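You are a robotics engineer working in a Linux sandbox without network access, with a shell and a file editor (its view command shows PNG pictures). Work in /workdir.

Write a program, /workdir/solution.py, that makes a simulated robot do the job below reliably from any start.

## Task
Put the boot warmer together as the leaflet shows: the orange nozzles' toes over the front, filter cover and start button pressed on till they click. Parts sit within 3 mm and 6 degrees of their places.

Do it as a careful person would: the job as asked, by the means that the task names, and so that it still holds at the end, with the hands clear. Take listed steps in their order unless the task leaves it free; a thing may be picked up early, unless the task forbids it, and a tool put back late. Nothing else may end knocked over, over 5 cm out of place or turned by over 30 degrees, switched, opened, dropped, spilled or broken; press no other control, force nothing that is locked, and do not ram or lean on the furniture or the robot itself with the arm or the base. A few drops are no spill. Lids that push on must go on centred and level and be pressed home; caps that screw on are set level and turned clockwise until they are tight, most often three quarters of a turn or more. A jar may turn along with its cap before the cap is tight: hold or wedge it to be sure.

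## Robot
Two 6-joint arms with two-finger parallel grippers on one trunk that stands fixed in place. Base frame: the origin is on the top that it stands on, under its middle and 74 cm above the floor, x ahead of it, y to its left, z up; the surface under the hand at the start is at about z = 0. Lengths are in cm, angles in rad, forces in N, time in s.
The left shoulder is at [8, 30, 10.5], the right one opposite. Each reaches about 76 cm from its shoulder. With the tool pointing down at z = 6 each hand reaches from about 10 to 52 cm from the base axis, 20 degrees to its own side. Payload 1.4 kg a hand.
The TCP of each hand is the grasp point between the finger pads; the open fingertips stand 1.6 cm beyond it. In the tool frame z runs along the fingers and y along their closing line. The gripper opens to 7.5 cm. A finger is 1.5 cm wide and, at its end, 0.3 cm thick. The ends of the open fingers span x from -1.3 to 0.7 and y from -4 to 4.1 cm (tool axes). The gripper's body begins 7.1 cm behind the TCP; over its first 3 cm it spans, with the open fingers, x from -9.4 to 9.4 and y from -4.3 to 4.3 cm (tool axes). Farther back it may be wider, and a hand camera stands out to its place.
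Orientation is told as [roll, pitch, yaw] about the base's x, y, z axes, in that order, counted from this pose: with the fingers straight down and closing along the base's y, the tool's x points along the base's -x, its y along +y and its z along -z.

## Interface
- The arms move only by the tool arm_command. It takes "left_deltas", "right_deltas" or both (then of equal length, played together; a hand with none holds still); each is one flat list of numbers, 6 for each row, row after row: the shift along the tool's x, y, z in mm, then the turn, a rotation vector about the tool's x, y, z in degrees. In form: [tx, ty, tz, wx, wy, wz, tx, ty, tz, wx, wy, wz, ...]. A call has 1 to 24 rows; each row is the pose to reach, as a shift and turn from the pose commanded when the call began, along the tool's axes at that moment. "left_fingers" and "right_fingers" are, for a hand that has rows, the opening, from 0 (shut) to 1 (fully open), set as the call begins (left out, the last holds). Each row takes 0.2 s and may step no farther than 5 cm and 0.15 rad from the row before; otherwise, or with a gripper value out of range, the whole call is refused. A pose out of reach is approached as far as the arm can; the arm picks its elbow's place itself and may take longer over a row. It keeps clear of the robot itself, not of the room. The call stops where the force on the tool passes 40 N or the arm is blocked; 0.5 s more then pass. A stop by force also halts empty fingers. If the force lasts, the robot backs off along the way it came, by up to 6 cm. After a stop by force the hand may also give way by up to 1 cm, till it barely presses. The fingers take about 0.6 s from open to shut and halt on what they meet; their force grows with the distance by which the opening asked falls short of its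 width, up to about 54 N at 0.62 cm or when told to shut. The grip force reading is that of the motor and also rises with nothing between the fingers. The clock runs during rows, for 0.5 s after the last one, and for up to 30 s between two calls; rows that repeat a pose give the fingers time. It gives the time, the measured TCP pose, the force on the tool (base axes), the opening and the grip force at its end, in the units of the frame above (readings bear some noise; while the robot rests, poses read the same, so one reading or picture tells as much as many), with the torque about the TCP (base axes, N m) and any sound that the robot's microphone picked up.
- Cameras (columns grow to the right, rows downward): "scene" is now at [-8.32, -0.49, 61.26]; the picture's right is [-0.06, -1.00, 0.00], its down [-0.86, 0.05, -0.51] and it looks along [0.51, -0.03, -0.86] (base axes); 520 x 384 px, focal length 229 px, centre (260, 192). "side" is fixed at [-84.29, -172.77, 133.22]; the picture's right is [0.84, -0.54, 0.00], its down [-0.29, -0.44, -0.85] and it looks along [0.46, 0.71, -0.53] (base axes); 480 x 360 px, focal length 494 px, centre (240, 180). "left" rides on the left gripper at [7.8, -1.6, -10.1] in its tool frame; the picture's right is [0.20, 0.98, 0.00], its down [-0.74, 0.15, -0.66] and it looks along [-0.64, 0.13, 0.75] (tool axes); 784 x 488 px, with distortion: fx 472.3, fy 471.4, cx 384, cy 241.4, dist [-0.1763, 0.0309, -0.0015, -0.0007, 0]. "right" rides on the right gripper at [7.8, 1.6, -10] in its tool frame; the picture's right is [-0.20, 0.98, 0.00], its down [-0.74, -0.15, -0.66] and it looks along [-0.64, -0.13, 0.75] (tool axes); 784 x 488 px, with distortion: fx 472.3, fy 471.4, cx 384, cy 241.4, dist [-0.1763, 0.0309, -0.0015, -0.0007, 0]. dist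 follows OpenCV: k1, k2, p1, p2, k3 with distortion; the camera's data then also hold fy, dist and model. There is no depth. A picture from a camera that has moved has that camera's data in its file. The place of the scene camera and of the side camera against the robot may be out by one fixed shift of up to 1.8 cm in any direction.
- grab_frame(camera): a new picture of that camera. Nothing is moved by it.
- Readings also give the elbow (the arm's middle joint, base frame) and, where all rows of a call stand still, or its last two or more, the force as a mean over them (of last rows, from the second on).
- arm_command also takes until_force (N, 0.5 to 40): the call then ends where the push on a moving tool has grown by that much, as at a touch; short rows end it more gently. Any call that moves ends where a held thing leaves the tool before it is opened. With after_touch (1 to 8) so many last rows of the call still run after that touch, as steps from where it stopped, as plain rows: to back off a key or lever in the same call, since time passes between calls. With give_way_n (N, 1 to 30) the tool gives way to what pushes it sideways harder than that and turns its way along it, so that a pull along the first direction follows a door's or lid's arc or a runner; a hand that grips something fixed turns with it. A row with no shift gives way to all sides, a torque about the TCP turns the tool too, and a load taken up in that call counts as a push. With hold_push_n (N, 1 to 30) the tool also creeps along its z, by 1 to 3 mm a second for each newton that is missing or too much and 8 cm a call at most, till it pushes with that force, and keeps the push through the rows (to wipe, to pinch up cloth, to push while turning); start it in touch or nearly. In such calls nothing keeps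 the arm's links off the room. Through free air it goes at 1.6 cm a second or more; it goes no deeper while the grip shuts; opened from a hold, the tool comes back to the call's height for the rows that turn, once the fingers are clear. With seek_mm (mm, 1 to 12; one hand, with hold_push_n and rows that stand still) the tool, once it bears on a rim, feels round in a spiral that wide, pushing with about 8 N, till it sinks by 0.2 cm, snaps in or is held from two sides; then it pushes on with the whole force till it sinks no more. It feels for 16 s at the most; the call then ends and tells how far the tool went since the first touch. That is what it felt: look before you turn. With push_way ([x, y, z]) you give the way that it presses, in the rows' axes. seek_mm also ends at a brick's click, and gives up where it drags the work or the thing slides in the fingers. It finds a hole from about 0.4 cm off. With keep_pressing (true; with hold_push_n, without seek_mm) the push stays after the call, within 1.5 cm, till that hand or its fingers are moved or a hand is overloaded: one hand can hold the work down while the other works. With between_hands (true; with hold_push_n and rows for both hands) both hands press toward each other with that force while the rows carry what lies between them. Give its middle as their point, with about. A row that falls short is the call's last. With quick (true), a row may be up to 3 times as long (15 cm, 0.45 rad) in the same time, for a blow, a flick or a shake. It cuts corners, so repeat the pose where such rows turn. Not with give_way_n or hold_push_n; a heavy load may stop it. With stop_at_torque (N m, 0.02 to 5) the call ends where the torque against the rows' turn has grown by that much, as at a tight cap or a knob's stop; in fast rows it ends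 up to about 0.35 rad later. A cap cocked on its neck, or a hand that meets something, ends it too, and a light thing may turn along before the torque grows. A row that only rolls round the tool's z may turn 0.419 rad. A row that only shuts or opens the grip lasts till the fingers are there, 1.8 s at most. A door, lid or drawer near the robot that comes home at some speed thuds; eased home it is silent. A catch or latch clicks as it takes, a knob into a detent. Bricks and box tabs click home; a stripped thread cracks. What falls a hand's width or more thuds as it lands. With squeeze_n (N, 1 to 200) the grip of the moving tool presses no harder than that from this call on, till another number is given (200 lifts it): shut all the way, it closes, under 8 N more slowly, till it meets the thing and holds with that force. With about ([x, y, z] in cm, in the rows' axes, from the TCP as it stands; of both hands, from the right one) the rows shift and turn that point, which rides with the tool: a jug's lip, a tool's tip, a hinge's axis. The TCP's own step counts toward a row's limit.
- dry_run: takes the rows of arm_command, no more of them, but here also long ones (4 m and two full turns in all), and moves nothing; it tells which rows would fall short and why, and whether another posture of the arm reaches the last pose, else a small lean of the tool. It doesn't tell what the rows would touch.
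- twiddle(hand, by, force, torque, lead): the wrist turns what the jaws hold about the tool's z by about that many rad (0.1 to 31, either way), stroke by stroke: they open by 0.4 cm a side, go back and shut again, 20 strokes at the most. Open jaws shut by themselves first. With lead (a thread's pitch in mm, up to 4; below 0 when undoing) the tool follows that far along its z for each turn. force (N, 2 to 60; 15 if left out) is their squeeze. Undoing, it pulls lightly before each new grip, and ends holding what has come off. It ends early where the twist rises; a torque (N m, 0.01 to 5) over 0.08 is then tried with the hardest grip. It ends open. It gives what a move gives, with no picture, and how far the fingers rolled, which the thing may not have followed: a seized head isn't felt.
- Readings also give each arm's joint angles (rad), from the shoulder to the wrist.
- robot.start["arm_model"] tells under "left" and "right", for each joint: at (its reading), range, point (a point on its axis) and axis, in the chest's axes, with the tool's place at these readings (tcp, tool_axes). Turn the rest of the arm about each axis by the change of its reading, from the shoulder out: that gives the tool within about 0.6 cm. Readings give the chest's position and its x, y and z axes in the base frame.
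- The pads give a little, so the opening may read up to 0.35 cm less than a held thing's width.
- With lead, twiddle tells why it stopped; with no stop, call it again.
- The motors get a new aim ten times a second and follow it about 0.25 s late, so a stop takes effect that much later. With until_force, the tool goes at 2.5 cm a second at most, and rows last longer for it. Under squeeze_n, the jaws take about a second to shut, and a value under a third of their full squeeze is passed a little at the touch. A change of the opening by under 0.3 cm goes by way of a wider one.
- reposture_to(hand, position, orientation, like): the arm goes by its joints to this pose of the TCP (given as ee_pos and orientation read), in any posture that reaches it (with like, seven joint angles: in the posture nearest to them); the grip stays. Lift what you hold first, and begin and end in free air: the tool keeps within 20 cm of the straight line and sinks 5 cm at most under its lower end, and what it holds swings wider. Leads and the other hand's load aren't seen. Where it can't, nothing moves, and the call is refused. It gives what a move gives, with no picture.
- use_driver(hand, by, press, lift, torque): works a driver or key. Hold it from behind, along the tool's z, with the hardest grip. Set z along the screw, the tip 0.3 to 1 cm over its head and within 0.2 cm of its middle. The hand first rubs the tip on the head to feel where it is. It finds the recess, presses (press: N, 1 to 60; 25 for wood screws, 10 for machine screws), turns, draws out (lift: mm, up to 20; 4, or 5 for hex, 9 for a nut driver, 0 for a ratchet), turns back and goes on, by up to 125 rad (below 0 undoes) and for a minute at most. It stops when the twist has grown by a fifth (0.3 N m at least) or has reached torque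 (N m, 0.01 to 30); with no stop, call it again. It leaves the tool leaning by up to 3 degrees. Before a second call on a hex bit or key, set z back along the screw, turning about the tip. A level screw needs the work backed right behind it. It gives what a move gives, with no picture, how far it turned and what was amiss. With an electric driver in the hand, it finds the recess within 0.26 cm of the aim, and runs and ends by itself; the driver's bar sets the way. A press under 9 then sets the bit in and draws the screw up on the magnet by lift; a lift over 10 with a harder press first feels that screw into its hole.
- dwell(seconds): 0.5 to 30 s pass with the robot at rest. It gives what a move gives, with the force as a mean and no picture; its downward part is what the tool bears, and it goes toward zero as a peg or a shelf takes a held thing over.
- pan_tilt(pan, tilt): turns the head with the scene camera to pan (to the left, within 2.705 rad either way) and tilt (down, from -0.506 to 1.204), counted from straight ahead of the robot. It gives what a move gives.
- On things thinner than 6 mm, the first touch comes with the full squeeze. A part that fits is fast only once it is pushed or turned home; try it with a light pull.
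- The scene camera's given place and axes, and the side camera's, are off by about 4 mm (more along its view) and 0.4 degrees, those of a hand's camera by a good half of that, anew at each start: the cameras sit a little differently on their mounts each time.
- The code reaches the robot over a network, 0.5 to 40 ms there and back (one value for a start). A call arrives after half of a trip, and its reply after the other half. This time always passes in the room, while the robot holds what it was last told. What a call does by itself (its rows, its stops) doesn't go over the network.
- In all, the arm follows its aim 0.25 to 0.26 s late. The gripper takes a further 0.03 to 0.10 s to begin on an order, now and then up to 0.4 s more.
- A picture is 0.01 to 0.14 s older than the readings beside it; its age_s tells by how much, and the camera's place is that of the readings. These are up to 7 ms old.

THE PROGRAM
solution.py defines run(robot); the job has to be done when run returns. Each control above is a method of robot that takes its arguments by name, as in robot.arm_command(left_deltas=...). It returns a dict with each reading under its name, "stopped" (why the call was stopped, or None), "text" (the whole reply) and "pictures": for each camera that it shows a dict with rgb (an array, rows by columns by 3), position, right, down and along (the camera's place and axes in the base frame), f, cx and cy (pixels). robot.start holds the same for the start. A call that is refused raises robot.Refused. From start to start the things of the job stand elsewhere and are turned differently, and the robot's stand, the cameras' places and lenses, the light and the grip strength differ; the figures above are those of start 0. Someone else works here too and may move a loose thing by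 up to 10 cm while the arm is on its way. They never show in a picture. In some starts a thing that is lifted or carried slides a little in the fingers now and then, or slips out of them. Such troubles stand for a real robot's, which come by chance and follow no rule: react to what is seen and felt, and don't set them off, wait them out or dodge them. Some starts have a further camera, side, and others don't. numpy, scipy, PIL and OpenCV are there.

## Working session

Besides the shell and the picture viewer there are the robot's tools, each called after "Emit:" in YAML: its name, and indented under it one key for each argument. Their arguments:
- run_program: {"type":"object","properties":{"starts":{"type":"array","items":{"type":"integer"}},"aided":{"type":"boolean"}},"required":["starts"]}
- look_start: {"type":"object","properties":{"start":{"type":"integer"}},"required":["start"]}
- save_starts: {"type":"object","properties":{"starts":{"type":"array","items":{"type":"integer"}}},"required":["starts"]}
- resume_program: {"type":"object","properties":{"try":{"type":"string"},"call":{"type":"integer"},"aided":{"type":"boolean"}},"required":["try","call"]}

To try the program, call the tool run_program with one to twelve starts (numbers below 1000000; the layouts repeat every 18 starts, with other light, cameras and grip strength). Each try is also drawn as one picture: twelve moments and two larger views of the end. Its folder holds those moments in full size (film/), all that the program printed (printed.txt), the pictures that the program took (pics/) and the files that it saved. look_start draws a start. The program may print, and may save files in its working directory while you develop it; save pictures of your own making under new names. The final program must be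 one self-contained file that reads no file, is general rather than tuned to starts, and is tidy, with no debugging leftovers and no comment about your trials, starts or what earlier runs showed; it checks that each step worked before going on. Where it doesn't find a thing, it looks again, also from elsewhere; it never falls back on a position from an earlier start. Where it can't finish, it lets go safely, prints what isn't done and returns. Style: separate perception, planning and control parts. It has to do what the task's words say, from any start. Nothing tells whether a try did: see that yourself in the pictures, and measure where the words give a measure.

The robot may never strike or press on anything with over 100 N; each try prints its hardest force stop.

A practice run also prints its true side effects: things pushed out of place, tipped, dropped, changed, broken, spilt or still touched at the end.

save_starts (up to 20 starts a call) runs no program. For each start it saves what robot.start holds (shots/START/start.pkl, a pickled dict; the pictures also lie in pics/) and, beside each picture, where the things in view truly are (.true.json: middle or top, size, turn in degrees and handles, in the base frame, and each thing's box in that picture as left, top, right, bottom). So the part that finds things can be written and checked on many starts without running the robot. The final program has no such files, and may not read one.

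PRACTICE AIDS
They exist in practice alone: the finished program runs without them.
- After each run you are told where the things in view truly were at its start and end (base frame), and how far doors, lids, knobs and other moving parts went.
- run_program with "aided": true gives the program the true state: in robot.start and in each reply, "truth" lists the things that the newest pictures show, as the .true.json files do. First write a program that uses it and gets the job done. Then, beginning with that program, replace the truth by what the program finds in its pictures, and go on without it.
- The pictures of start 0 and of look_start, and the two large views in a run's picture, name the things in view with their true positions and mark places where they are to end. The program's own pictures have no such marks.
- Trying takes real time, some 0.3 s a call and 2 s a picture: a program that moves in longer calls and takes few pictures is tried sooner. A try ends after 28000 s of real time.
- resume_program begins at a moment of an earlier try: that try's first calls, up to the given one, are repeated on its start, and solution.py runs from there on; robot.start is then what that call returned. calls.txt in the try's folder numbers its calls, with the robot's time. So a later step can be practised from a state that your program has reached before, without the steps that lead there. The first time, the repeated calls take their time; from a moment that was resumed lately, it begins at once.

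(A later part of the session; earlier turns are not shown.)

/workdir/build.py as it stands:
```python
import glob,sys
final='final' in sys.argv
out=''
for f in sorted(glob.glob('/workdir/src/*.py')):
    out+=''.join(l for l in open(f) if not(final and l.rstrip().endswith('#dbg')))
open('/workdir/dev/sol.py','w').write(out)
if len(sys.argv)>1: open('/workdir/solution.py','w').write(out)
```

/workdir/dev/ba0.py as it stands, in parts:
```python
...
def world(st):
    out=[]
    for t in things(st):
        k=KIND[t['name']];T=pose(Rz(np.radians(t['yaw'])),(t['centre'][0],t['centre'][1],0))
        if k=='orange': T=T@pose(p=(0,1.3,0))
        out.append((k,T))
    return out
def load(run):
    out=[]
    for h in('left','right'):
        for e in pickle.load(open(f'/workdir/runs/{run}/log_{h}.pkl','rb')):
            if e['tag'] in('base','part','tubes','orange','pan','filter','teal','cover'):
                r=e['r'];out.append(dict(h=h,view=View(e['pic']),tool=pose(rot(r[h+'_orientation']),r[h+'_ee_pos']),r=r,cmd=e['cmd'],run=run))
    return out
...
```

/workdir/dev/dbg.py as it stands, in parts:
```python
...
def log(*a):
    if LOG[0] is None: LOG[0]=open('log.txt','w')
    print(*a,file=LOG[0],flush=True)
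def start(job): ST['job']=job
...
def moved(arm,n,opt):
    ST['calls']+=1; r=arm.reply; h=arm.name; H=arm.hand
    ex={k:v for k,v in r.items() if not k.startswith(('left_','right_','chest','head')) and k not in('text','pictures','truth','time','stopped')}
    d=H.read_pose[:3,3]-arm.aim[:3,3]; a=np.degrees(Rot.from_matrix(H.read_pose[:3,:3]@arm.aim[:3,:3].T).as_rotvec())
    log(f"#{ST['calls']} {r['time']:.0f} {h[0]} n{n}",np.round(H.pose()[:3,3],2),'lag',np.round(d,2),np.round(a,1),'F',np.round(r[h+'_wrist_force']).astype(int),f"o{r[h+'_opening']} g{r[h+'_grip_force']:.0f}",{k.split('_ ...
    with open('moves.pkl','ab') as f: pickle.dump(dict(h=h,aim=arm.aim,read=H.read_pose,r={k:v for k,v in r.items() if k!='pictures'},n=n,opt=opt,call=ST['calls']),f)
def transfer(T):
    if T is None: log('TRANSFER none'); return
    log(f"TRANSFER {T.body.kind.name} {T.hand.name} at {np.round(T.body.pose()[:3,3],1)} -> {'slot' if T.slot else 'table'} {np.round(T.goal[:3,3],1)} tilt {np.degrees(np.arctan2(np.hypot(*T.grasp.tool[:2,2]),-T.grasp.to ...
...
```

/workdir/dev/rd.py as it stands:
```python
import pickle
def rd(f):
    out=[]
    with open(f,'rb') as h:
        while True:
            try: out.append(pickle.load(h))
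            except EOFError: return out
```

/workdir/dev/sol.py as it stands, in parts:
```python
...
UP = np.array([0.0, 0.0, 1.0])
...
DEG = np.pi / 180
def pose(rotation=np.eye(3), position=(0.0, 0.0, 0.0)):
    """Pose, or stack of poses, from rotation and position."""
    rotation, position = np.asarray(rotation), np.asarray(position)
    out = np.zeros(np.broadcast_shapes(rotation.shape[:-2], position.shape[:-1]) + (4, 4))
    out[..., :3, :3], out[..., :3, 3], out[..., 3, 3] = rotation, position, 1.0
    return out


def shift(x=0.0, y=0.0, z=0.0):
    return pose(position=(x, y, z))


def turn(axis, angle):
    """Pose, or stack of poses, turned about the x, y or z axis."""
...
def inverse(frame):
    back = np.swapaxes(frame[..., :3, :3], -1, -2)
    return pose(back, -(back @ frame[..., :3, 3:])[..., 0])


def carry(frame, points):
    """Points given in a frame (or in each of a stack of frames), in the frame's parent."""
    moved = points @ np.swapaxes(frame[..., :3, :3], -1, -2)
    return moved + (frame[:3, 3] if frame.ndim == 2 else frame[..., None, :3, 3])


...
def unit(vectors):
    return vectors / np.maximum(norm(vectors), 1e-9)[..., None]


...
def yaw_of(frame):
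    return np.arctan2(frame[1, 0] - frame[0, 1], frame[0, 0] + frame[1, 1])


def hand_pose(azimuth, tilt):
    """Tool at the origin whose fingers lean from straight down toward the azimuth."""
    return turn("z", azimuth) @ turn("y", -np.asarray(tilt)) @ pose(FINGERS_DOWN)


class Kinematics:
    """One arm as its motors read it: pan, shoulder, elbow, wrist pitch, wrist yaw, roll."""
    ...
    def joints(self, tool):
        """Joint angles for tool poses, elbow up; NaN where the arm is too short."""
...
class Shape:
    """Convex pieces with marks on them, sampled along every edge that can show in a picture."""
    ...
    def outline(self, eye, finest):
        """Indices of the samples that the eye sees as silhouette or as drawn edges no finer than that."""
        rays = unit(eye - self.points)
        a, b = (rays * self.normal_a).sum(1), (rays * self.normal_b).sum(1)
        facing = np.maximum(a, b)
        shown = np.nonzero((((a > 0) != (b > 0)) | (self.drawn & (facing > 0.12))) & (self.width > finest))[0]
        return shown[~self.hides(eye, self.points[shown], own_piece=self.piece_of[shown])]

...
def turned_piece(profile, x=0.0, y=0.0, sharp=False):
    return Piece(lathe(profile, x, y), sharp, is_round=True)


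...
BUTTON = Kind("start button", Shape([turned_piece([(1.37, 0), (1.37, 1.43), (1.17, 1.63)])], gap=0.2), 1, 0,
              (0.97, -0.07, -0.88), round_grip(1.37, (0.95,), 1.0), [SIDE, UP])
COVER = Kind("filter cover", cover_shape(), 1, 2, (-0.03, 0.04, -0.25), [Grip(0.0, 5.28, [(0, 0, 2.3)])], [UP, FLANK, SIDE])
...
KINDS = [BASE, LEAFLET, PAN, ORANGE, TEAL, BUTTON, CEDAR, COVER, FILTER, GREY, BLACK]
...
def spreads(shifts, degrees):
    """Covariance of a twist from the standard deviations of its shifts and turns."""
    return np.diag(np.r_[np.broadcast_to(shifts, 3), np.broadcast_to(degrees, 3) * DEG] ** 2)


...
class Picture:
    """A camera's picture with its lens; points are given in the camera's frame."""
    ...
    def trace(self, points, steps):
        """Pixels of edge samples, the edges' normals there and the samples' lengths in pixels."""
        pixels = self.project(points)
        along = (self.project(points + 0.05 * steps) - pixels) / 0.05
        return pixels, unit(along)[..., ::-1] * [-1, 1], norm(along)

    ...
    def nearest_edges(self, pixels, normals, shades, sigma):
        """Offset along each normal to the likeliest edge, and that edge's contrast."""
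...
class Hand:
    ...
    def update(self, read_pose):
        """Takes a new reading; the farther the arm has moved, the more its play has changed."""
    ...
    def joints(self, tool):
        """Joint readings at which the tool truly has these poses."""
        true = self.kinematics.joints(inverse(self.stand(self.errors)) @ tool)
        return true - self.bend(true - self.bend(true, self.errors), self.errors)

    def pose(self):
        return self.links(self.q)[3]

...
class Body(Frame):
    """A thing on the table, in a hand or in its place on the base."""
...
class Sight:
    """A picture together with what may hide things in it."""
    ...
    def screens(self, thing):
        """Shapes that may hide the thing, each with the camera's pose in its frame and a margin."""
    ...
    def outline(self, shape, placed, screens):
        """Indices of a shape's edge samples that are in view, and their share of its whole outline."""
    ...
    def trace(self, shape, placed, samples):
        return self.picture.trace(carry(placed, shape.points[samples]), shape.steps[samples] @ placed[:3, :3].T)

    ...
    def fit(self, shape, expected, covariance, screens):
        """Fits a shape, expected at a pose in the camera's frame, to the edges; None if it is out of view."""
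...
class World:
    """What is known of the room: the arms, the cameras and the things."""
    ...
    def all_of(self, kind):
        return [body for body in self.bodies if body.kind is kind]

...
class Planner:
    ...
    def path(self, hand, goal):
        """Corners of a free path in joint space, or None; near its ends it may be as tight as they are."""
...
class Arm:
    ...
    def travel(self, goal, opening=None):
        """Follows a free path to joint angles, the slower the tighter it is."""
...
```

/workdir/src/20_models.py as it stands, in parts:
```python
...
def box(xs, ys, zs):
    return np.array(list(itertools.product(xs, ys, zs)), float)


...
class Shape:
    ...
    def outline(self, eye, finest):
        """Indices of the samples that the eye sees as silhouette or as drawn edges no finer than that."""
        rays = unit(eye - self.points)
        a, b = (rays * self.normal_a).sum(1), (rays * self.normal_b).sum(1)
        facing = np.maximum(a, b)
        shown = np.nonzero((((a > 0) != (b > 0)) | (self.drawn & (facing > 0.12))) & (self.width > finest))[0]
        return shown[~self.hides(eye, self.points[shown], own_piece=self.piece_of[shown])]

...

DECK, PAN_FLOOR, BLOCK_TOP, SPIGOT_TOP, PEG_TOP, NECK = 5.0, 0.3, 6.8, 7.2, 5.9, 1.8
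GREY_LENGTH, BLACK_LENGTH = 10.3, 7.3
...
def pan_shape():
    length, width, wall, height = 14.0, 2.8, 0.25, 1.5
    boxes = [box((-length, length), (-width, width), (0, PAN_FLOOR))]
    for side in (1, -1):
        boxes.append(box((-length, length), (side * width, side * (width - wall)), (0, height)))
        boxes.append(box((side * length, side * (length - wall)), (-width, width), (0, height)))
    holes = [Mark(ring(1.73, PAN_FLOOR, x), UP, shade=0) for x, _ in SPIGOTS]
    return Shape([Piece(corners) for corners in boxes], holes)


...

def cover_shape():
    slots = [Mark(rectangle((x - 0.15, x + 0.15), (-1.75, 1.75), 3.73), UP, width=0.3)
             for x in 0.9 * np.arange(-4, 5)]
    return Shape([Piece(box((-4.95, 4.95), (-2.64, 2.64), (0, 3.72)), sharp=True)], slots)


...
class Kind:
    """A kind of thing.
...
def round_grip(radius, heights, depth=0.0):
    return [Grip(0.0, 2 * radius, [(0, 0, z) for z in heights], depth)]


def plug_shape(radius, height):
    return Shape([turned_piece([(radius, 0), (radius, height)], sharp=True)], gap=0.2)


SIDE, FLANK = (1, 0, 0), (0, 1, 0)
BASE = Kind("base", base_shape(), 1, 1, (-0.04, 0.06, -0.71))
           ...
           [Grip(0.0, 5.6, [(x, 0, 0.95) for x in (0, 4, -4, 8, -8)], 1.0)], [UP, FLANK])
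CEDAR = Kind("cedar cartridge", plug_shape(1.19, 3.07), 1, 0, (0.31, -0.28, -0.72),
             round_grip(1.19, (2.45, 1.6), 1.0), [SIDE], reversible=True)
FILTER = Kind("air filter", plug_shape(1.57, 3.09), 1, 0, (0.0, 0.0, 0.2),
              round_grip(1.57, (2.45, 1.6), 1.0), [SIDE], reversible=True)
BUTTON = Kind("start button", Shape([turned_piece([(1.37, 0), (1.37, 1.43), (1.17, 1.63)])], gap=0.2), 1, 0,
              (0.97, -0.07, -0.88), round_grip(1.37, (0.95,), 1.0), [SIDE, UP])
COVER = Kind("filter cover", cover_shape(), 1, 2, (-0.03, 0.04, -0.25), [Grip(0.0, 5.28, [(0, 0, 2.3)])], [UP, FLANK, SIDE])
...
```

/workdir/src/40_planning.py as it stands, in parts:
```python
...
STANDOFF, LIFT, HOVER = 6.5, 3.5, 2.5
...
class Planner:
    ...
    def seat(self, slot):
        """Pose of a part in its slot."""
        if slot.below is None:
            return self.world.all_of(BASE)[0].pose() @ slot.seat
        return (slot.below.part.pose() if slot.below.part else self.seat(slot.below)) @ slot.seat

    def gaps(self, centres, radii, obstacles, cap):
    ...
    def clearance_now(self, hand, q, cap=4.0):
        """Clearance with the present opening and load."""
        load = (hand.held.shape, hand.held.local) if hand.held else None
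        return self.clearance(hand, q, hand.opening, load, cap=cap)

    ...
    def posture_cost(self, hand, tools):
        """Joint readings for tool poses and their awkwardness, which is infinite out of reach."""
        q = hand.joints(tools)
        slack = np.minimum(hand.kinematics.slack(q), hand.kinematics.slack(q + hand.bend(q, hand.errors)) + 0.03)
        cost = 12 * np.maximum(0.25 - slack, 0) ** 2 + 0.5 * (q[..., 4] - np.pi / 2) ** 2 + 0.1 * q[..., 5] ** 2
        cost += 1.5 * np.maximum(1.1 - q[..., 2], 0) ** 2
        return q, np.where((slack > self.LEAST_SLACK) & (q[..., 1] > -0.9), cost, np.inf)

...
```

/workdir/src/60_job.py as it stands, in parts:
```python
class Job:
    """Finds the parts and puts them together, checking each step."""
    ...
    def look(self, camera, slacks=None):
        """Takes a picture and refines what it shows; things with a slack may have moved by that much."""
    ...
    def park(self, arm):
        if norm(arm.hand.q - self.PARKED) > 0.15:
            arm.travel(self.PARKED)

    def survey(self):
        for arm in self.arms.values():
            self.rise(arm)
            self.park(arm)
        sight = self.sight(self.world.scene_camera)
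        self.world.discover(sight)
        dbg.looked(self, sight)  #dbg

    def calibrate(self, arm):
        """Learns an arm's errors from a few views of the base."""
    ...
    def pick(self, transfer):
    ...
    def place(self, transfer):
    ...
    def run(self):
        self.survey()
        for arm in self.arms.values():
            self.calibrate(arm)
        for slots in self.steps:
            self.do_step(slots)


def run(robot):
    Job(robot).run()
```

View /workdir/runs/008_start12/film.png

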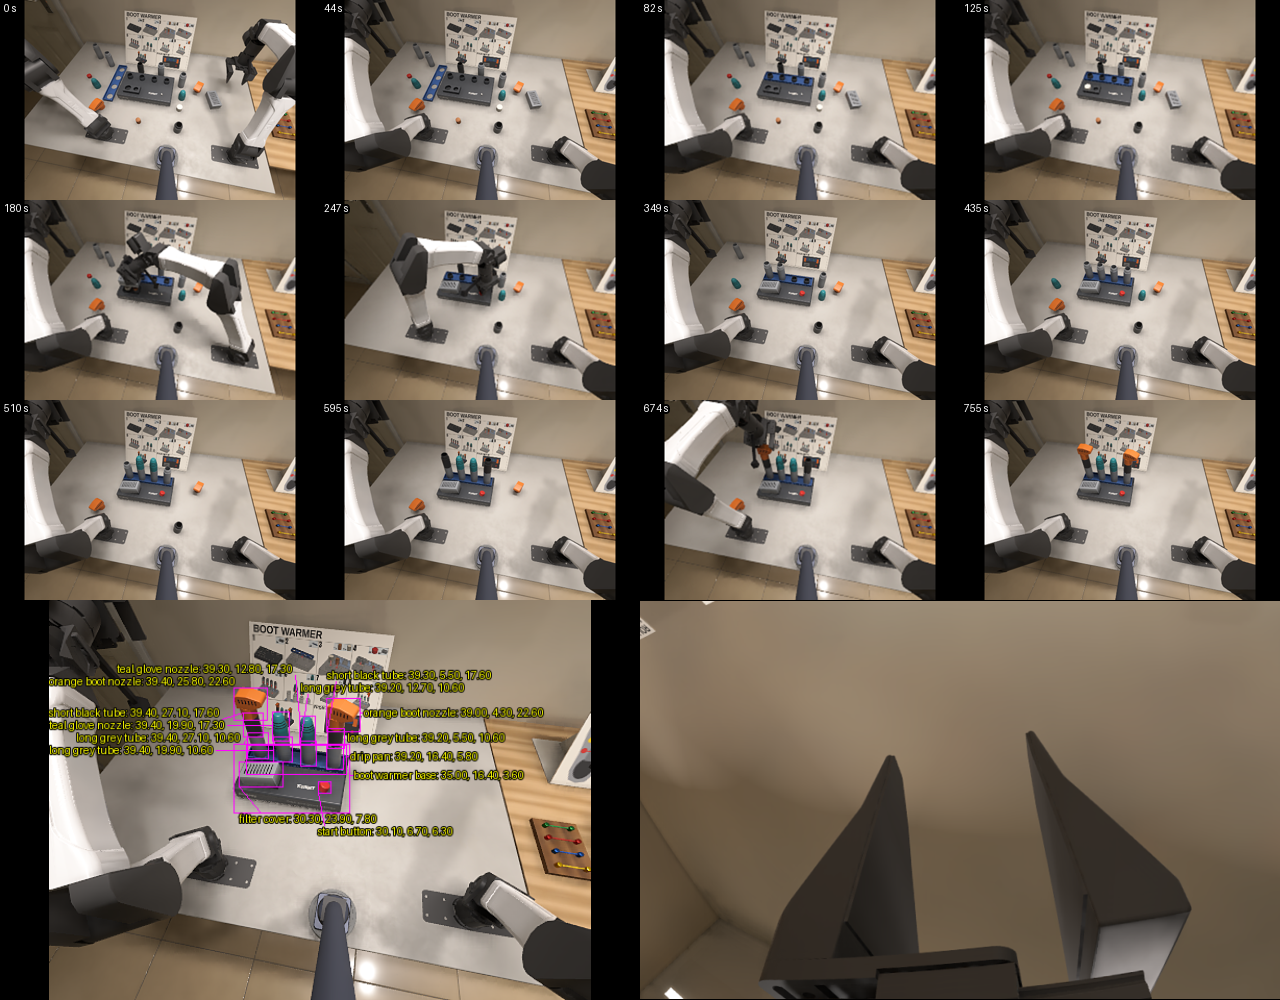

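```bash
cd /workdir; python3 build.py; cat > dev/t_lag.py <<'E'
import sys; sys.path.insert(0,'/workdir/dev')
import os; os.environ['NOSAVE']='1'
from rd import rd
import pickle, numpy as np, sol
np.set_printoptions(suppress=True,linewidth=200,precision=2)
M=rd(sys.argv[1]+'/moves.pkl'); st=pickle.load(open('/workdir/shots/12/start.pkl','rb'))
K={h:sol.Kinematics(st['arm_model'][h],np.array(st['chest position'])) for h in('left','right')}
prev={}
for m in M:
    k=K[m['h']]; qa=k.joints(m['aim']); q=k.joints(m['read'])
    if m['h'] in prev and int(sys.argv[2])<=m['call']<=int(sys.argv[3]):
        pa,pq=prev[m['h']]
        print(m['call'],m['n'],'daim',np.degrees(qa-pa),'dq',np.degrees(q-pq),'lag',np.degrees(qa-q))
    prev[m['h']]=qa,q
E
python3 dev/t_lag.py runs/008_start12 126 146; python3 dev/t_lag.py runs/008_start12 206 226
```

```text
126 4 daim [-0.07 -5.3  -6.33 11.59 -0.05 -0.05] dq [-0.1  -5.1  -6.02 11.76  0.   -0.02] lag [ 0.49 -0.5  -0.82  0.89 -0.07  0.53]
127 20 daim [ 43.18  67.68 -91.25  25.27 -22.68 -20.46] dq [ 43.6   66.6  -92.39  26.71 -22.15 -20.36] lag [ 0.07  0.58  0.33 -0.54 -0.59  0.44]
129 4 daim [ -0.07  -1.42   9.58 -10.81  -0.72   2.86] dq [  0.02  -0.48   9.27 -10.16  -0.85   2.81] lag [-0.02 -0.36  0.64 -1.19 -0.46  0.49]
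130 2 daim [-0.09 -1.25  0.65 -0.63  0.1   0.06] dq [-0.07 -0.97  0.16 -0.59  0.08  0.25] lag [-0.04 -0.64  1.13 -1.23 -0.43  0.3 ]
131 2 daim [-0.03 -0.28  0.48 -0.04  0.03 -0.19] dq [ 0.06 -0.28  0.53 -0.17 -0.03 -0.06] lag [-0.12 -0.64  1.08 -1.1  -0.37  0.17]
132 2 daim [-0.08 -0.   -0.04  0.13  0.07 -0.14] dq [-0.07  0.01  0.15  0.09  0.02 -0.02] lag [-0.14 -0.65  0.89 -1.05 -0.33  0.05]
133 2 daim [-0.01 -0.01 -0.19  0.04  0.04 -0.12] dq [-0.02 -0.4   0.48 -0.34 -0.01  0.04] lag [-0.13 -0.27  0.22 -0.67 -0.28 -0.11]
134 2 daim [ 0.01  0.38 -0.67  0.38  0.05 -0.16] dq [ 0.01 -0.04 -0.88  0.62  0.01 -0.48] lag [-0.13  0.16  0.43 -0.92 -0.23  0.22]
135 2 daim [-0.    0.42  0.2  -0.24  0.05  0.32] dq [-0.07  0.17  0.17 -0.29 -0.18  0.01] lag [-0.07  0.41  0.46 -0.87  0.01  0.53]
137 2 daim [-0.25 -0.11  1.44 -1.74 -0.27  0.2 ] dq [-0.02  0.07  0.98 -1.28  0.13  0.36] lag [-0.3   0.24  0.92 -1.33 -0.39  0.37]
138 2 daim [-0.17 -0.22  0.43 -0.37 -0.38 -0.05] dq [-0.15 -0.06  0.33 -0.35 -0.16 -0.03] lag [-0.31  0.08  1.02 -1.35 -0.61  0.35]
139 2 daim [ 0.   -0.17  0.11 -0.02 -0.22 -0.02] dq [-0.02  0.02  0.06  0.09 -0.18 -0.01] lag [-0.29 -0.12  1.06 -1.45 -0.66  0.35]
140 2 daim [ 0.03 -0.2   0.04 -0.1  -0.05 -0.01] dq [ 0.02 -0.12  0.68 -0.73 -0.06  0.  ] lag [-0.27 -0.2   0.42 -0.83 -0.64  0.34]
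141 2 daim [ 0.03 -0.09 -0.63  0.63  0.01 -0.01] dq [-0.02 -0.04 -0.23  0.28 -0.01 -0.01] lag [-0.23 -0.25  0.03 -0.48 -0.62  0.34]
142 2 daim [ 0.05 -0.05 -0.41  0.36  0.02  0.01] dq [-0.05 -0.2  -0.19  0.3  -0.11 -0.03] lag [-0.13 -0.09 -0.19 -0.42 -0.49  0.38]
143 4 daim [ 0.12  0.4   1.54 -1.95  0.14  0.04] dq [ 0.14  0.06  0.86 -1.43  0.01  0.03] lag [-0.15  0.24  0.49 -0.94 -0.36  0.4 ]
144 6 daim [ 0.    0.71  2.24 -2.46  0.14  0.03] dq [ 0.01  0.49  2.11 -2.47 -0.03 -0.01] lag [-0.15  0.45  0.63 -0.93 -0.18  0.44]
145 5 daim [ 0.02  0.62  1.65 -1.92  0.19  0.06] dq [ 0.04 -0.12  1.53 -3.35  0.17  0.3 ] lag [-0.17  1.2   0.75  0.5  -0.16  0.2 ]
146 7 daim [-0.    1.19  1.59 -0.49  0.03 -0.24] dq [-0.04  0.02  0.69 -1.11 -0.43 -0.06] lag [-0.13  2.37  1.65  1.12  0.3   0.02]
206 8 daim [ -8.11 -28.34  26.4    1.4   -1.9   -6.09] dq [ -8.67 -27.18  25.1    0.85  -2.2   -6.47] lag [ 0.2  -0.57  0.58  0.53 -0.03  0.23]
208 3 daim [ 0.19 -0.58  5.06 -3.49 -0.03  0.28] dq [-0.04 -0.92  5.16 -2.71 -0.39 -0.07] lag [ 0.43 -0.24  0.48 -0.24  0.33  0.58]
209 2 daim [ 0.28  0.32 -0.11 -0.82  0.47  0.3 ] dq [ 0.26 -0.03  0.22 -0.94  0.08  0.13] lag [ 0.45  0.11  0.15 -0.11  0.72  0.74]
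210 2 daim [ 0.02  0.34 -0.34  0.12  0.4   0.16] dq [ 0.25  0.06  0.02 -0.05  0.8   0.41] lag [ 0.21  0.39 -0.21  0.06  0.32  0.49]
211 2 daim [-0.23  0.28 -0.36  0.16 -0.38 -0.25] dq [-0.27  0.26 -0.14 -0.03 -0.46 -0.2 ] lag [ 0.25  0.4  -0.43  0.25  0.4   0.44]
212 2 daim [ 0.04  0.02 -0.22  0.19  0.09 -0.06] dq [ 0.05  0.17 -0.61  0.1   0.09  0.04] lag [ 0.25  0.26 -0.04  0.34  0.4   0.34]
213 2 daim [-0.   -0.15  0.39  0.08  0.01 -0.1 ] dq [-0.04  0.02  0.22  0.11 -0.   -0.15] lag [0.29 0.09 0.13 0.3  0.41 0.39]
215 2 daim [-0.06 -0.21  0.5  -0.14  0.01 -0.05] dq [ 0.04  0.05  0.41 -0.07 -0.04  0.15] lag [ 0.2  -0.17  0.22  0.23  0.46  0.19]
216 2 daim [-0.01 -0.15 -0.06 -0.05  0.12 -0.11] dq [-0.01  0.01 -0.04  0.03  0.05 -0.01] lag [ 0.2  -0.34  0.2   0.15  0.53  0.09]
217 2 daim [-0.   -0.16 -0.02 -0.08  0.07 -0.1 ] dq [ 0.12 -0.34  0.28 -0.2   0.25  0.  ] lag [ 0.07 -0.16 -0.1   0.27  0.35 -0.01]
218 2 daim [-0.12  0.17 -0.29  0.1  -0.19 -0.11] dq [-0.15  0.03 -0.06  0.02 -0.15 -0.14] lag [ 0.1  -0.02 -0.34  0.35  0.32  0.03]
219 2 daim [ 0.03  0.14 -0.24  0.08 -0.03  0.04] dq [ 0.07 -0.1   0.13 -0.14  0.14  0.07] lag [ 0.06  0.22 -0.7   0.57  0.14 -0.  ]
220 2 daim [-0.05  0.24 -0.37  0.22 -0.17 -0.03] dq [-0.29  0.24 -0.93  0.44 -0.43 -0.17] lag [ 0.3   0.22 -0.14  0.35  0.4   0.14]
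221 4 daim [ 0.25 -0.07  2.12 -1.73  0.25  0.14] dq [ 0.28  0.02  1.83 -1.42  0.38 -0.  ] lag [0.28 0.14 0.15 0.04 0.28 0.29]
222 3 daim [-0.02 -0.1   1.78 -1.81 -0.12  0.14] dq [ 0.04 -0.07  1.4  -1.35 -0.25 -0.08] lag [ 0.22  0.1   0.53 -0.41  0.4   0.5 ]
223 3 daim [-0.05 -0.02  1.83 -1.94  0.12  0.21] dq [-0.11 -0.01  1.97 -2.02  0.05  0.17] lag [ 0.28  0.09  0.39 -0.33  0.48  0.54]
224 3 daim [ 0.06  0.03  1.29 -1.4   0.07  0.04] dq [ 0.04 -0.01  0.59 -0.7   0.05  0.15] lag [ 0.3   0.13  1.1  -1.04  0.5   0.44]
225 3 daim [0. 0. 0. 0. 0. 0.] dq [-0.   -0.21  1.08 -0.87 -0.   -0.  ] lag [ 0.3   0.34  0.02 -0.17  0.5   0.44]
226 7 daim [ 0.05 -4.01 -9.2  13.25  0.02  0.05] dq [ 0.08 -3.89 -8.68 12.4  -0.01 -0.09] lag [ 0.27  0.22 -0.5   0.68  0.53  0.58]
```

```bash
cd /workdir; head -3 runs/008_start12/calls.txt | cut -c1-200; sed -n 116,120p runs/008_start12/calls.txt | cut -c1-160; tail -2 runs/008_start12/calls.txt | cut -c1-200; ls runs/008_start12/pics | head -8; du -sh runs/*; df -h /workdir | tail -1
```

```text
1 1.0 s arm_command
2 4.3 s arm_command
3 6.8 s arm_command
116 162.1 s grab_frame
117 165.7 s arm_command
118 165.7 s grab_frame
119 167.8 s arm_command
120 167.8 s grab_frame
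578 750.9 s grab_frame
579 754.7 s arm_command
000_left.json
000_left.png
000_right.json
000_right.png
000_scene.json
000_scene.png
000_side.json
000_side.png
1.6M	runs/002_start7
11M	runs/003_start7
36M	runs/004_start7
46M	runs/005_start7
49M	runs/006_start7
5.6M	runs/007_start7
62M	runs/008_start12
/dev/vda        252G  1.7G   80G   3% /
```

```bash
cd /workdir; python3 - <<'E'
import cv2,glob
a=cv2.imread('runs/008_start12/ov/027.jpg'); b=cv2.imread('runs/008_start12/ov/035.jpg')
print(a.shape)
import numpy as np
cv2.imwrite('v/a.jpg',np.hstack([a[100:700,300:900],b[100:700,300:900]]))
E
```

```text
(732, 1176, 3)
```

View /workdir/v/a.jpg

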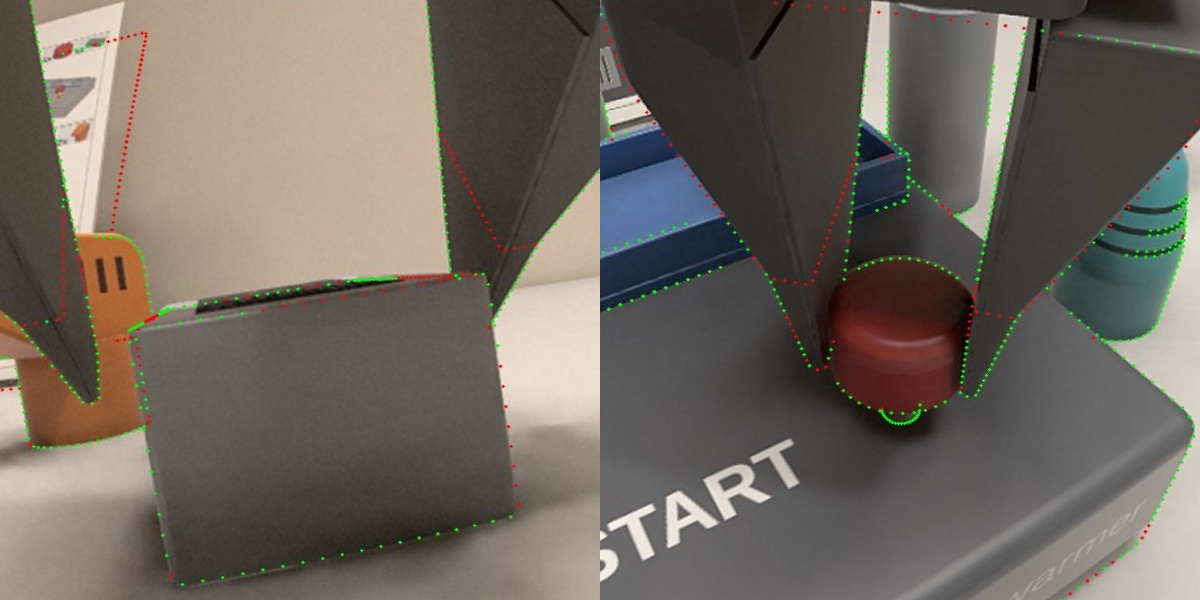

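```bash
cd /workdir; cat > dev/fitdim.py <<'E'
"""fit shape parameters on stored looks"""
import sys,os,json,glob; sys.path.insert(0,'/workdir/dev'); os.environ['NOSAVE']='1'
import numpy as np, pickle, cv2, sol, dbg
from sol import *
from rd import rd
from PIL import Image
np.set_printoptions(suppress=True,linewidth=200,precision=3)
def load_run(run):
    L=rd(run+'/looks.pkl'); P=sorted(f for f in glob.glob(run+'/pics/*.png') if not os.path.basename(f).startswith('000'))
    assert len(L)==len(P),(len(L),len(P))
    return L,P
def data_of(f):
    d=json.load(open(f[:-4]+'.json')); d['rgb']=np.array(Image.open(f).convert('RGB')); return d
def sight_of(l,f,start):
    W=World(start)
    for h,(q,e,o,p,c) in zip(W.hands,l['hands']): h.q,h.errors,h.opening,h.camera.local=q,e,o,c
    for n,p,lost in l['bodies']:
        b=Body(next(k for k in KINDS if k.name==n),W.estimator); b.local=p; b.lost=lost; W.bodies.append(b)
    cam=W.scene_camera if l['cam']=='scene' else W.hands[l['cam']=='right'].camera
    if l['cam']=='scene': cam.local=l['eye']
    return W,Sight(Picture(data_of(f)),cam,W)
def resid(s,shape,placed,screens,cov=spreads(0.15,1.0)):
    m=s.fit(shape,placed,cov,screens)
    if m is None: return None,None,None
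    sm,_=s.outline(shape,m.pose,screens); u,n,L=s.trace(shape,m.pose,sm); o,c=s.picture.nearest_edges(u,n,shape.shade[sm],1.5)
    return m,(np.minimum(o*o,2.0**2)*(c>0.014)+4*(c<=0.014))@L/L.sum(),(sm,u,n,o,c)
E
cat > dev/t_btn.py <<'E'
from fitdim import *
L,P=load_run('runs/008_start12'); st=pickle.load(open('shots/12/start.pkl','rb'))
S=[sight_of(L[i],P[i],st) for i in (32,33,34,35)]
def arc(r,h,e,n=5): return [(r-e+e*np.cos(a),h-e+e*np.sin(a)) for a in np.linspace(0,np.pi/2,n)]
for h in (1.62,1.66,1.7):
  for e in (0.2,0.3,0.4,0.5):
    for lo in (0,0.08):
        shape=Shape([turned_piece([(1.4-lo,0),(1.4,lo)]+arc(1.4,h,e))],gap=0.12)
        out=[];d=[]
        for W,s in S:
            b=W.all_of(BUTTON)[0]; p=inverse(s.camera.pose())@b.pose()
            m,r,_=resid(s,shape,p,s.screens(b),spreads(0.3,0.3)); out.append(r); d.append((s.camera.pose()@m.pose)[2,3])
        print(h,e,lo,np.round(out,2),round(sum(out),2),np.round(d,2))
E
python3 dev/t_btn.py
```

```text
1.62 0.2 0 [0.12 0.12 0.23 0.23] 0.69 [-0.11 -0.13  8.14  6.15]
1.62 0.2 0.08 [0.21 0.17 0.21 0.06] 0.66 [-0.01 -0.04  8.26  6.24]
1.62 0.3 0 [0.19 0.13 0.26 0.04] 0.62 [0.05 0.01 8.28 6.25]
1.62 0.3 0.08 [0.32 0.25 0.22 0.05] 0.84 [0.15 0.1  8.4  6.37]
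1.62 0.4 0 [0.27 0.2  0.31 0.03] 0.81 [0.21 0.15 8.41 6.39]
1.62 0.4 0.08 [0.51 0.44 0.36 0.05] 1.36 [0.31 0.23 8.52 6.51]
1.62 0.5 0 [0.46 0.36 0.4  0.04] 1.26 [0.37 0.29 8.54 6.53]
1.62 0.5 0.08 [0.73 0.71 0.46 0.13] 2.03 [0.46 0.38 8.66 6.64]
1.66 0.2 0 [0.1  0.13 0.26 0.28] 0.76 [-0.19 -0.22  8.05  6.07]
1.66 0.2 0.08 [0.16 0.12 0.21 0.23] 0.72 [-0.1  -0.12  8.16  6.17]
1.66 0.3 0 [0.15 0.11 0.27 0.29] 0.82 [-0.03 -0.07  8.18  6.21]
1.66 0.3 0.08 [0.22 0.15 0.21 0.04] 0.63 [0.06 0.01 8.3  6.27]
1.66 0.4 0 [0.2  0.12 0.26 0.04] 0.63 [0.12 0.07 8.31 6.3 ]
1.66 0.4 0.08 [0.38 0.31 0.31 0.04] 1.04 [0.22 0.15 8.43 6.41]
1.66 0.5 0 [0.34 0.24 0.33 0.03] 0.94 [0.28 0.21 8.44 6.43]
1.66 0.5 0.08 [0.6  0.52 0.44 0.07] 1.61 [0.38 0.3  8.56 6.55]
1.7 0.2 0 [0.1  0.17 0.31 0.37] 0.95 [-0.27 -0.3   7.95  6.  ]
1.7 0.2 0.08 [0.13 0.12 0.24 0.3 ] 0.79 [-0.18 -0.2   8.07  6.1 ]
1.7 0.3 0 [0.11 0.11 0.29 0.33] 0.84 [-0.11 -0.15  8.08  6.13]
1.7 0.3 0.08 [0.19 0.14 0.25 0.05] 0.64 [-0.02 -0.07  8.2   6.18]
1.7 0.4 0 [0.17 0.11 0.29 0.41] 0.97 [ 0.04 -0.02  8.21  6.34]
1.7 0.4 0.08 [0.29 0.19 0.32 0.03] 0.83 [0.14 0.07 8.33 6.31]
1.7 0.5 0 [0.25 0.15 0.35 0.03] 0.77 [0.2  0.12 8.34 6.33]
1.7 0.5 0.08 [0.47 0.36 0.4  0.04] 1.26 [0.3  0.21 8.47 6.45]
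```

```bash
cd /workdir; python3 - <<'E'
import sys; sys.path.insert(0,'dev')
from fitdim import *
L,P=load_run('runs/008_start12')
for i,l in enumerate(L):
    if l['cam']=='scene': continue
    for n,p,_ in l['bodies']:
        if n=='filter cover':
            c=carry(inverse(l['eye']),carry(p,COVER.shape.middle))
            if c[2]>0 and abs(c[0]/c[2])<0.7 and abs(c[1]/c[2])<0.45 and c[2]<32: print(i,P[i][-14:],np.round(c,1),np.round(carry(inverse(p),l['eye'][:3,3]),0))
E
```

```text
26 /141_right.png [ 0.7 -5.3 18.2] [-18.   1.   7.]
27 /143_right.png [ 0.1 -2.4 15. ] [-15.   1.   4.]
28 /153_right.png [ 0.2 -1.1 13. ] [-13.   2.   2.]
29 /161_right.png [ 0.2 -1.1 13. ] [-13.   2.   2.]
30 /185_right.png [ 1.  -2.2 18.7] [-19.   2.   2.]
98 s/568_left.png [-14.1   3.4  27.2] [14. 23. 17.]
99 s/570_left.png [-13.6   6.2  24.5] [15. 22. 13.]
```

```bash
cd /workdir; python3 - <<'E'
import cv2,numpy as np
a=cv2.imread('runs/008_start12/pics/141_right.png')[::-1,::-1]; b=cv2.imread('runs/008_start12/pics/568_left.png')[::-1,::-1]
g=lambda x:((x/255.)**0.7*255).astype('uint8')
A=cv2.resize(g(a[250:488,260:520]),None,fx=2.3,fy=2.3,interpolation=cv2.INTER_CUBIC); B=cv2.resize(g(b[70:308,510:770]),None,fx=2.3,fy=2.3,interpolation=cv2.INTER_CUBIC)
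cv2.imwrite('v/a.jpg',np.hstack([A,B]))
E
```

```text
(no output)
```

View /workdir/v/a.jpg

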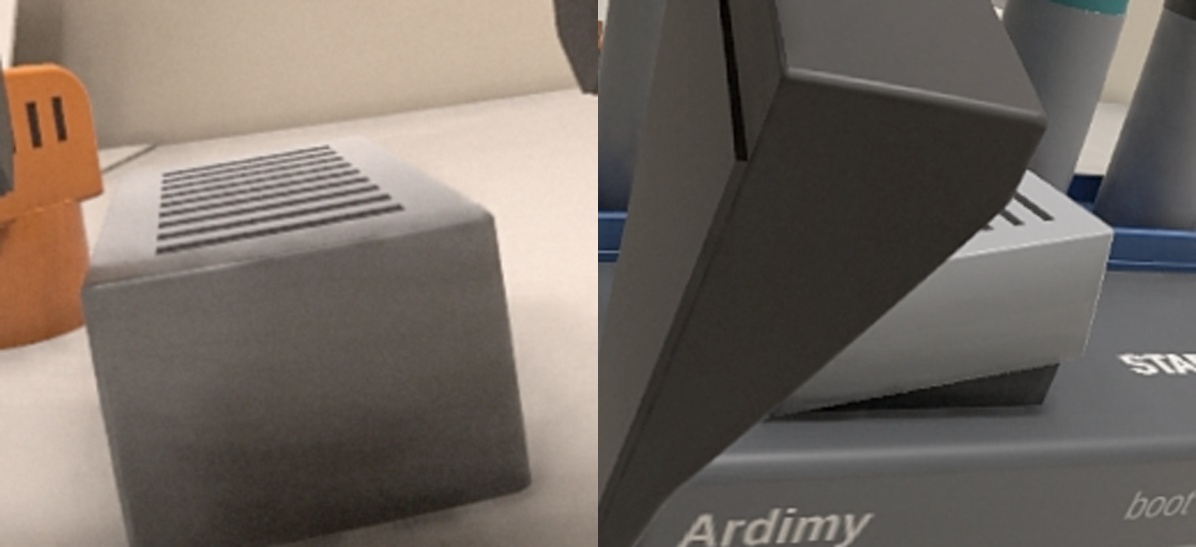

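```bash
cd /workdir; python3 - <<'E'
import re
p='src/20_models.py'; s=open(p).read()
s=s.replace("""        shown = np.nonzero((((a > 0) != (b > 0)) | (self.drawn & (facing > 0.12))) & (self.width > finest))[0]
""","""        drawn = self.drawn & (facing > 0.12) & (self.width * np.maximum(facing, 0.12) > finest)
        shown = np.nonzero(((a > 0) != (b > 0)) | drawn)[0]
""")
s=s.replace("NECK = 5.0, 0.3, 6.8","NECK = 5.0, 0.4, 6.8")
s=s.replace("14.0, 2.8, 0.25, 1.5","14.0, 2.8, 0.25, 1.56")
s=s.replace("(-1.75, 1.75), 3.73)","(-1.75, 1.75), 3.8)").replace("box((-4.95, 4.95), (-2.64, 2.64), (0, 3.72))","box((-4.93, 4.93), (-2.635, 2.635), (0, 3.78))")
s=s.replace("plug_shape(1.19, 3.07)","plug_shape(1.19, 3.16)").replace("plug_shape(1.57, 3.09)","plug_shape(1.585, 3.16)").replace("round_grip(1.57,","round_grip(1.6,").replace("round_grip(1.19,","round_grip(1.2,")
s=s.replace("""BUTTON = Kind("start button", Shape([turned_piece([(1.37, 0), (1.37, 1.43), (1.17, 1.63)])], gap=0.2), 1, 0,
              (0.97, -0.07, -0.88), round_grip(1.37, (0.95,), 1.0), [SIDE, UP])""","""BUTTON = Kind("start button", button_shape(), 1, 0, (0.97, -0.07, -0.88), round_grip(1.4, (0.95,), 1.0), [SIDE, UP])""")
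s=s.replace('''def cover_shape():''','''def button_shape():
    return Shape([turned_piece([(1.35, 0), (1.4, 0.05), (1.4, 1.38), (1.33, 1.57), (1.22, 1.66), (1.07, 1.69)])], gap=0.2)


def cover_shape():''')
open(p,'w').write(s)
p='src/40_planning.py'; s=open(p).read()
s=s.replace('''        """Pose of a part in its slot."""
        if slot.below is None:
            return self.world.all_of(BASE)[0].pose() @ slot.seat
        return (slot.below.part.pose() if slot.below.part else self.seat(slot.below)) @ slot.seat
''','''        """Pose of a part in its slot; it sits on what is below it, but faces the way that the base does."""
        base = self.world.all_of(BASE)[0].pose()
        if slot.below is None:
            return base @ slot.seat
        below = slot.below.part.pose() if slot.below.part else self.seat(slot.below)
        return below @ turn("z", -yaw_of(inverse(base) @ below)) @ slot.seat
''')
open(p,'w').write(s)
p='src/60_job.py'; s=open(p).read()
s=s.replace('''def run(robot):
    Job(robot).run()''','''def run(robot):
    if dbg.experiment(robot, globals()): return  #dbg
    Job(robot).run()''')
open(p,'w').write(s)
p='dev/dbg.py'; s=open(p).read()
s=s.replace("""if not k.startswith(('left_','right_','chest','head')) and""","""if not k.startswith(('left','right','chest','head')) and""")
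s+='''
# ---- checkpoints and experiments
import io
G={}
def _names():
    d={k:v for k,v in G.items() if isinstance(v,type) or callable(v) and getattr(v,'__module__','')==G['__name__']}
    for k in G['KINDS']: d['kind:'+k.name]=k; d['shape:'+k.name]=k.shape
    return d
def checkpoint(job):
    ids={id(v):k for k,v in _names().items()}; ids[id(job.robot)]='robot'
    class P(pickle.Pickler):
        def persistent_id(self,o): return ids.get(id(o))
    os.makedirs('ck',exist_ok=True)
    with open(f"ck/{ST['calls']}.pkl",'wb') as f: P(f).dump(job)
    log('CHECKPOINT',ST['calls'])
def restore(path,robot):
    d=_names(); d['robot']=robot
    class U(pickle.Unpickler):
        def persistent_load(self,k): return d[k]
    ST['calls']=int(os.path.basename(path)[:-4]); job=U(open(path,'rb')).load(); ST['job']=job
    return job
def experiment(robot,g):
    G.update(g)
    if not os.path.exists('/workdir/dev/exp.py'): return False
    e=dict(g); exec(compile(open('/workdir/dev/exp.py').read(),'exp.py','exec'),e); e['experiment'](robot); return True
'''
open(p,'w').write(s)
E
cat > dev/exp.py <<'E'
def show_underside(job, body, holder):
    W=job.world; P=job.planner; other=W.hands[1-W.hands.index(holder)]
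    rng=np.random.default_rng(1); best=None
    s=1 if holder.name=='left' else -1
    for _ in range(400):
        T=shift(rng.uniform(25,38),s*rng.uniform(-5,15),rng.uniform(32,42))@hand_pose(-s*rng.uniform(50,100)*DEG,rng.uniform(90,125)*DEG)
        q,c=P.posture_cost(holder,T[None])
        if not np.isfinite(c[0]) or P.clearance_now(holder,q)[0]<3.5: continue
        B=T@body.local; keep=holder.q; holder.q=q[0]
        for _ in range(30):
            O=shift(*B[:3,3])@hand_pose(s*rng.uniform(20,110)*DEG,rng.uniform(10,70)*DEG)@pose(position=-carry(other.camera.local,20*unit(np.array([0,-.2,1.]))))
            q2,c2=P.posture_cost(other,O[None])
            if not np.isfinite(c2[0]): continue
            ang=np.degrees(np.arccos(unit(carry(O,other.camera.local[:3,3])-B[:3,3])@-B[:3,2]))
            cost=abs(ang-20)+c[0]+c2[0]
            if (best is None or cost<best[0]) and P.clearance_now(other,q2)[0]>2.5: best=(cost,q[0],q2[0],ang)
        holder.q=keep
    dbg.log('underside',best)
    job.arms[holder].travel(best[1]); job.arms[other].travel(best[2])
    job.look(other.camera,{body:spreads(0.5,3)})
    job.park(job.arms[other])

def experiment(robot):
    job=Job(robot); job.survey()
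    for arm in job.arms.values(): job.calibrate(arm)
    dbg.checkpoint(job)
    for slot in job.steps[2]:
        body=job.world.all_of(slot.kind)[0]
        job.look(job.world.scene_camera)
        T=job.planner.transfer([body],slot,lambda *_:0); dbg.transfer(T)
        job.pick(T); dbg.checkpoint(job)
        back=body.pose()@shift(z=-LIFT); back[2,3]=0
        show_underside(job,body,T.hand)
        T.slot=None; T.goal=back; job.place(T); job.park(job.arms[T.hand])
E
python3 build.py dev
```

```text
(no output)
```

Emit:
run_program:
  starts: [12]
  aided: true

```text
start 12: the program ran to its end; ended at 145 s after 84 calls; force stops 0; side effects: none; picture: runs/009_start12/film.png
truly, at the start (base frame, cm): boot warmer base middle [35.0, 16.4, 3.6], turned -91.0 degrees; drip pan middle [37.8, 36.9, 0.8], turned 0.0 degrees; long grey tube middle [58.1, 56.1, 5.2], turned -117.0 degrees; long grey tube middle [52.0, 45.2, 5.2], turned 42.0 degrees; long grey tube middle [48.0, 10.3, 5.2], turned 87.0 degrees; long grey tube middle [42.2, -3.2, 5.2], turned -1.0 degrees; short black tube middle [49.2, 23.7, 3.7], turned 102.0 degrees; orange boot nozzle middle [18.4, 39.3, 3.2], turned -108.0 degrees; teal glove nozzle middle [32.8, 46.9, 3.4], turned -116.0 degrees; short black tube middle [13.9, -3.7, 3.7], turned 76.0 degrees; orange boot nozzle middle [39.2, -12.8, 3.2], turned -115.0 degrees; teal glove nozzle middle [33.2, -4.3, 3.4], turned -131.0 degrees; air filter middle [25.4, -3.5, 1.6], turned 119.0 degrees; cedar cartridge middle [14.6, 16.2, 1.6], turned -101.0 degrees; filter cover middle [33.8, -21.5, 1.9], turned 17.0 degrees; start button middle [39.3, 55.4, 0.9], turned -67.0 degrees
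truly, at the end (base frame, cm): boot warmer base middle [35.0, 16.4, 3.6], turned -91.0 degrees; drip pan middle [37.8, 36.9, 0.8], turned 0.0 degrees; long grey tube middle [58.1, 56.1, 5.2], turned -117.0 degrees; long grey tube middle [52.0, 45.2, 5.2], turned 42.0 degrees; long grey tube middle [48.0, 10.3, 5.2], turned 87.0 degrees; long grey tube middle [42.2, -3.2, 5.2], turned -1.0 degrees; short black tube middle [49.2, 23.7, 3.7], turned 102.0 degrees; orange boot nozzle middle [18.4, 39.3, 3.2], turned -108.0 degrees; teal glove nozzle middle [32.8, 46.9, 3.4], turned -116.0 degrees; short black tube middle [13.9, -3.7, 3.7], turned 76.0 degrees; orange boot nozzle middle [39.2, -12.8, 3.2], turned -115.0 degrees; teal glove nozzle middle [33.2, -4.3, 3.4], turned -131.0 degrees; air filter middle [25.4, -3.5, 1.6], turned 119.0 degrees; cedar cartridge middle [14.6, 16.2, 1.6], turned -101.0 degrees; filter cover middle [33.8, -21.7, 1.9], turned 16.0 degrees; start button middle [39.1, 55.4, 0.9], turned -67.0 degrees
```

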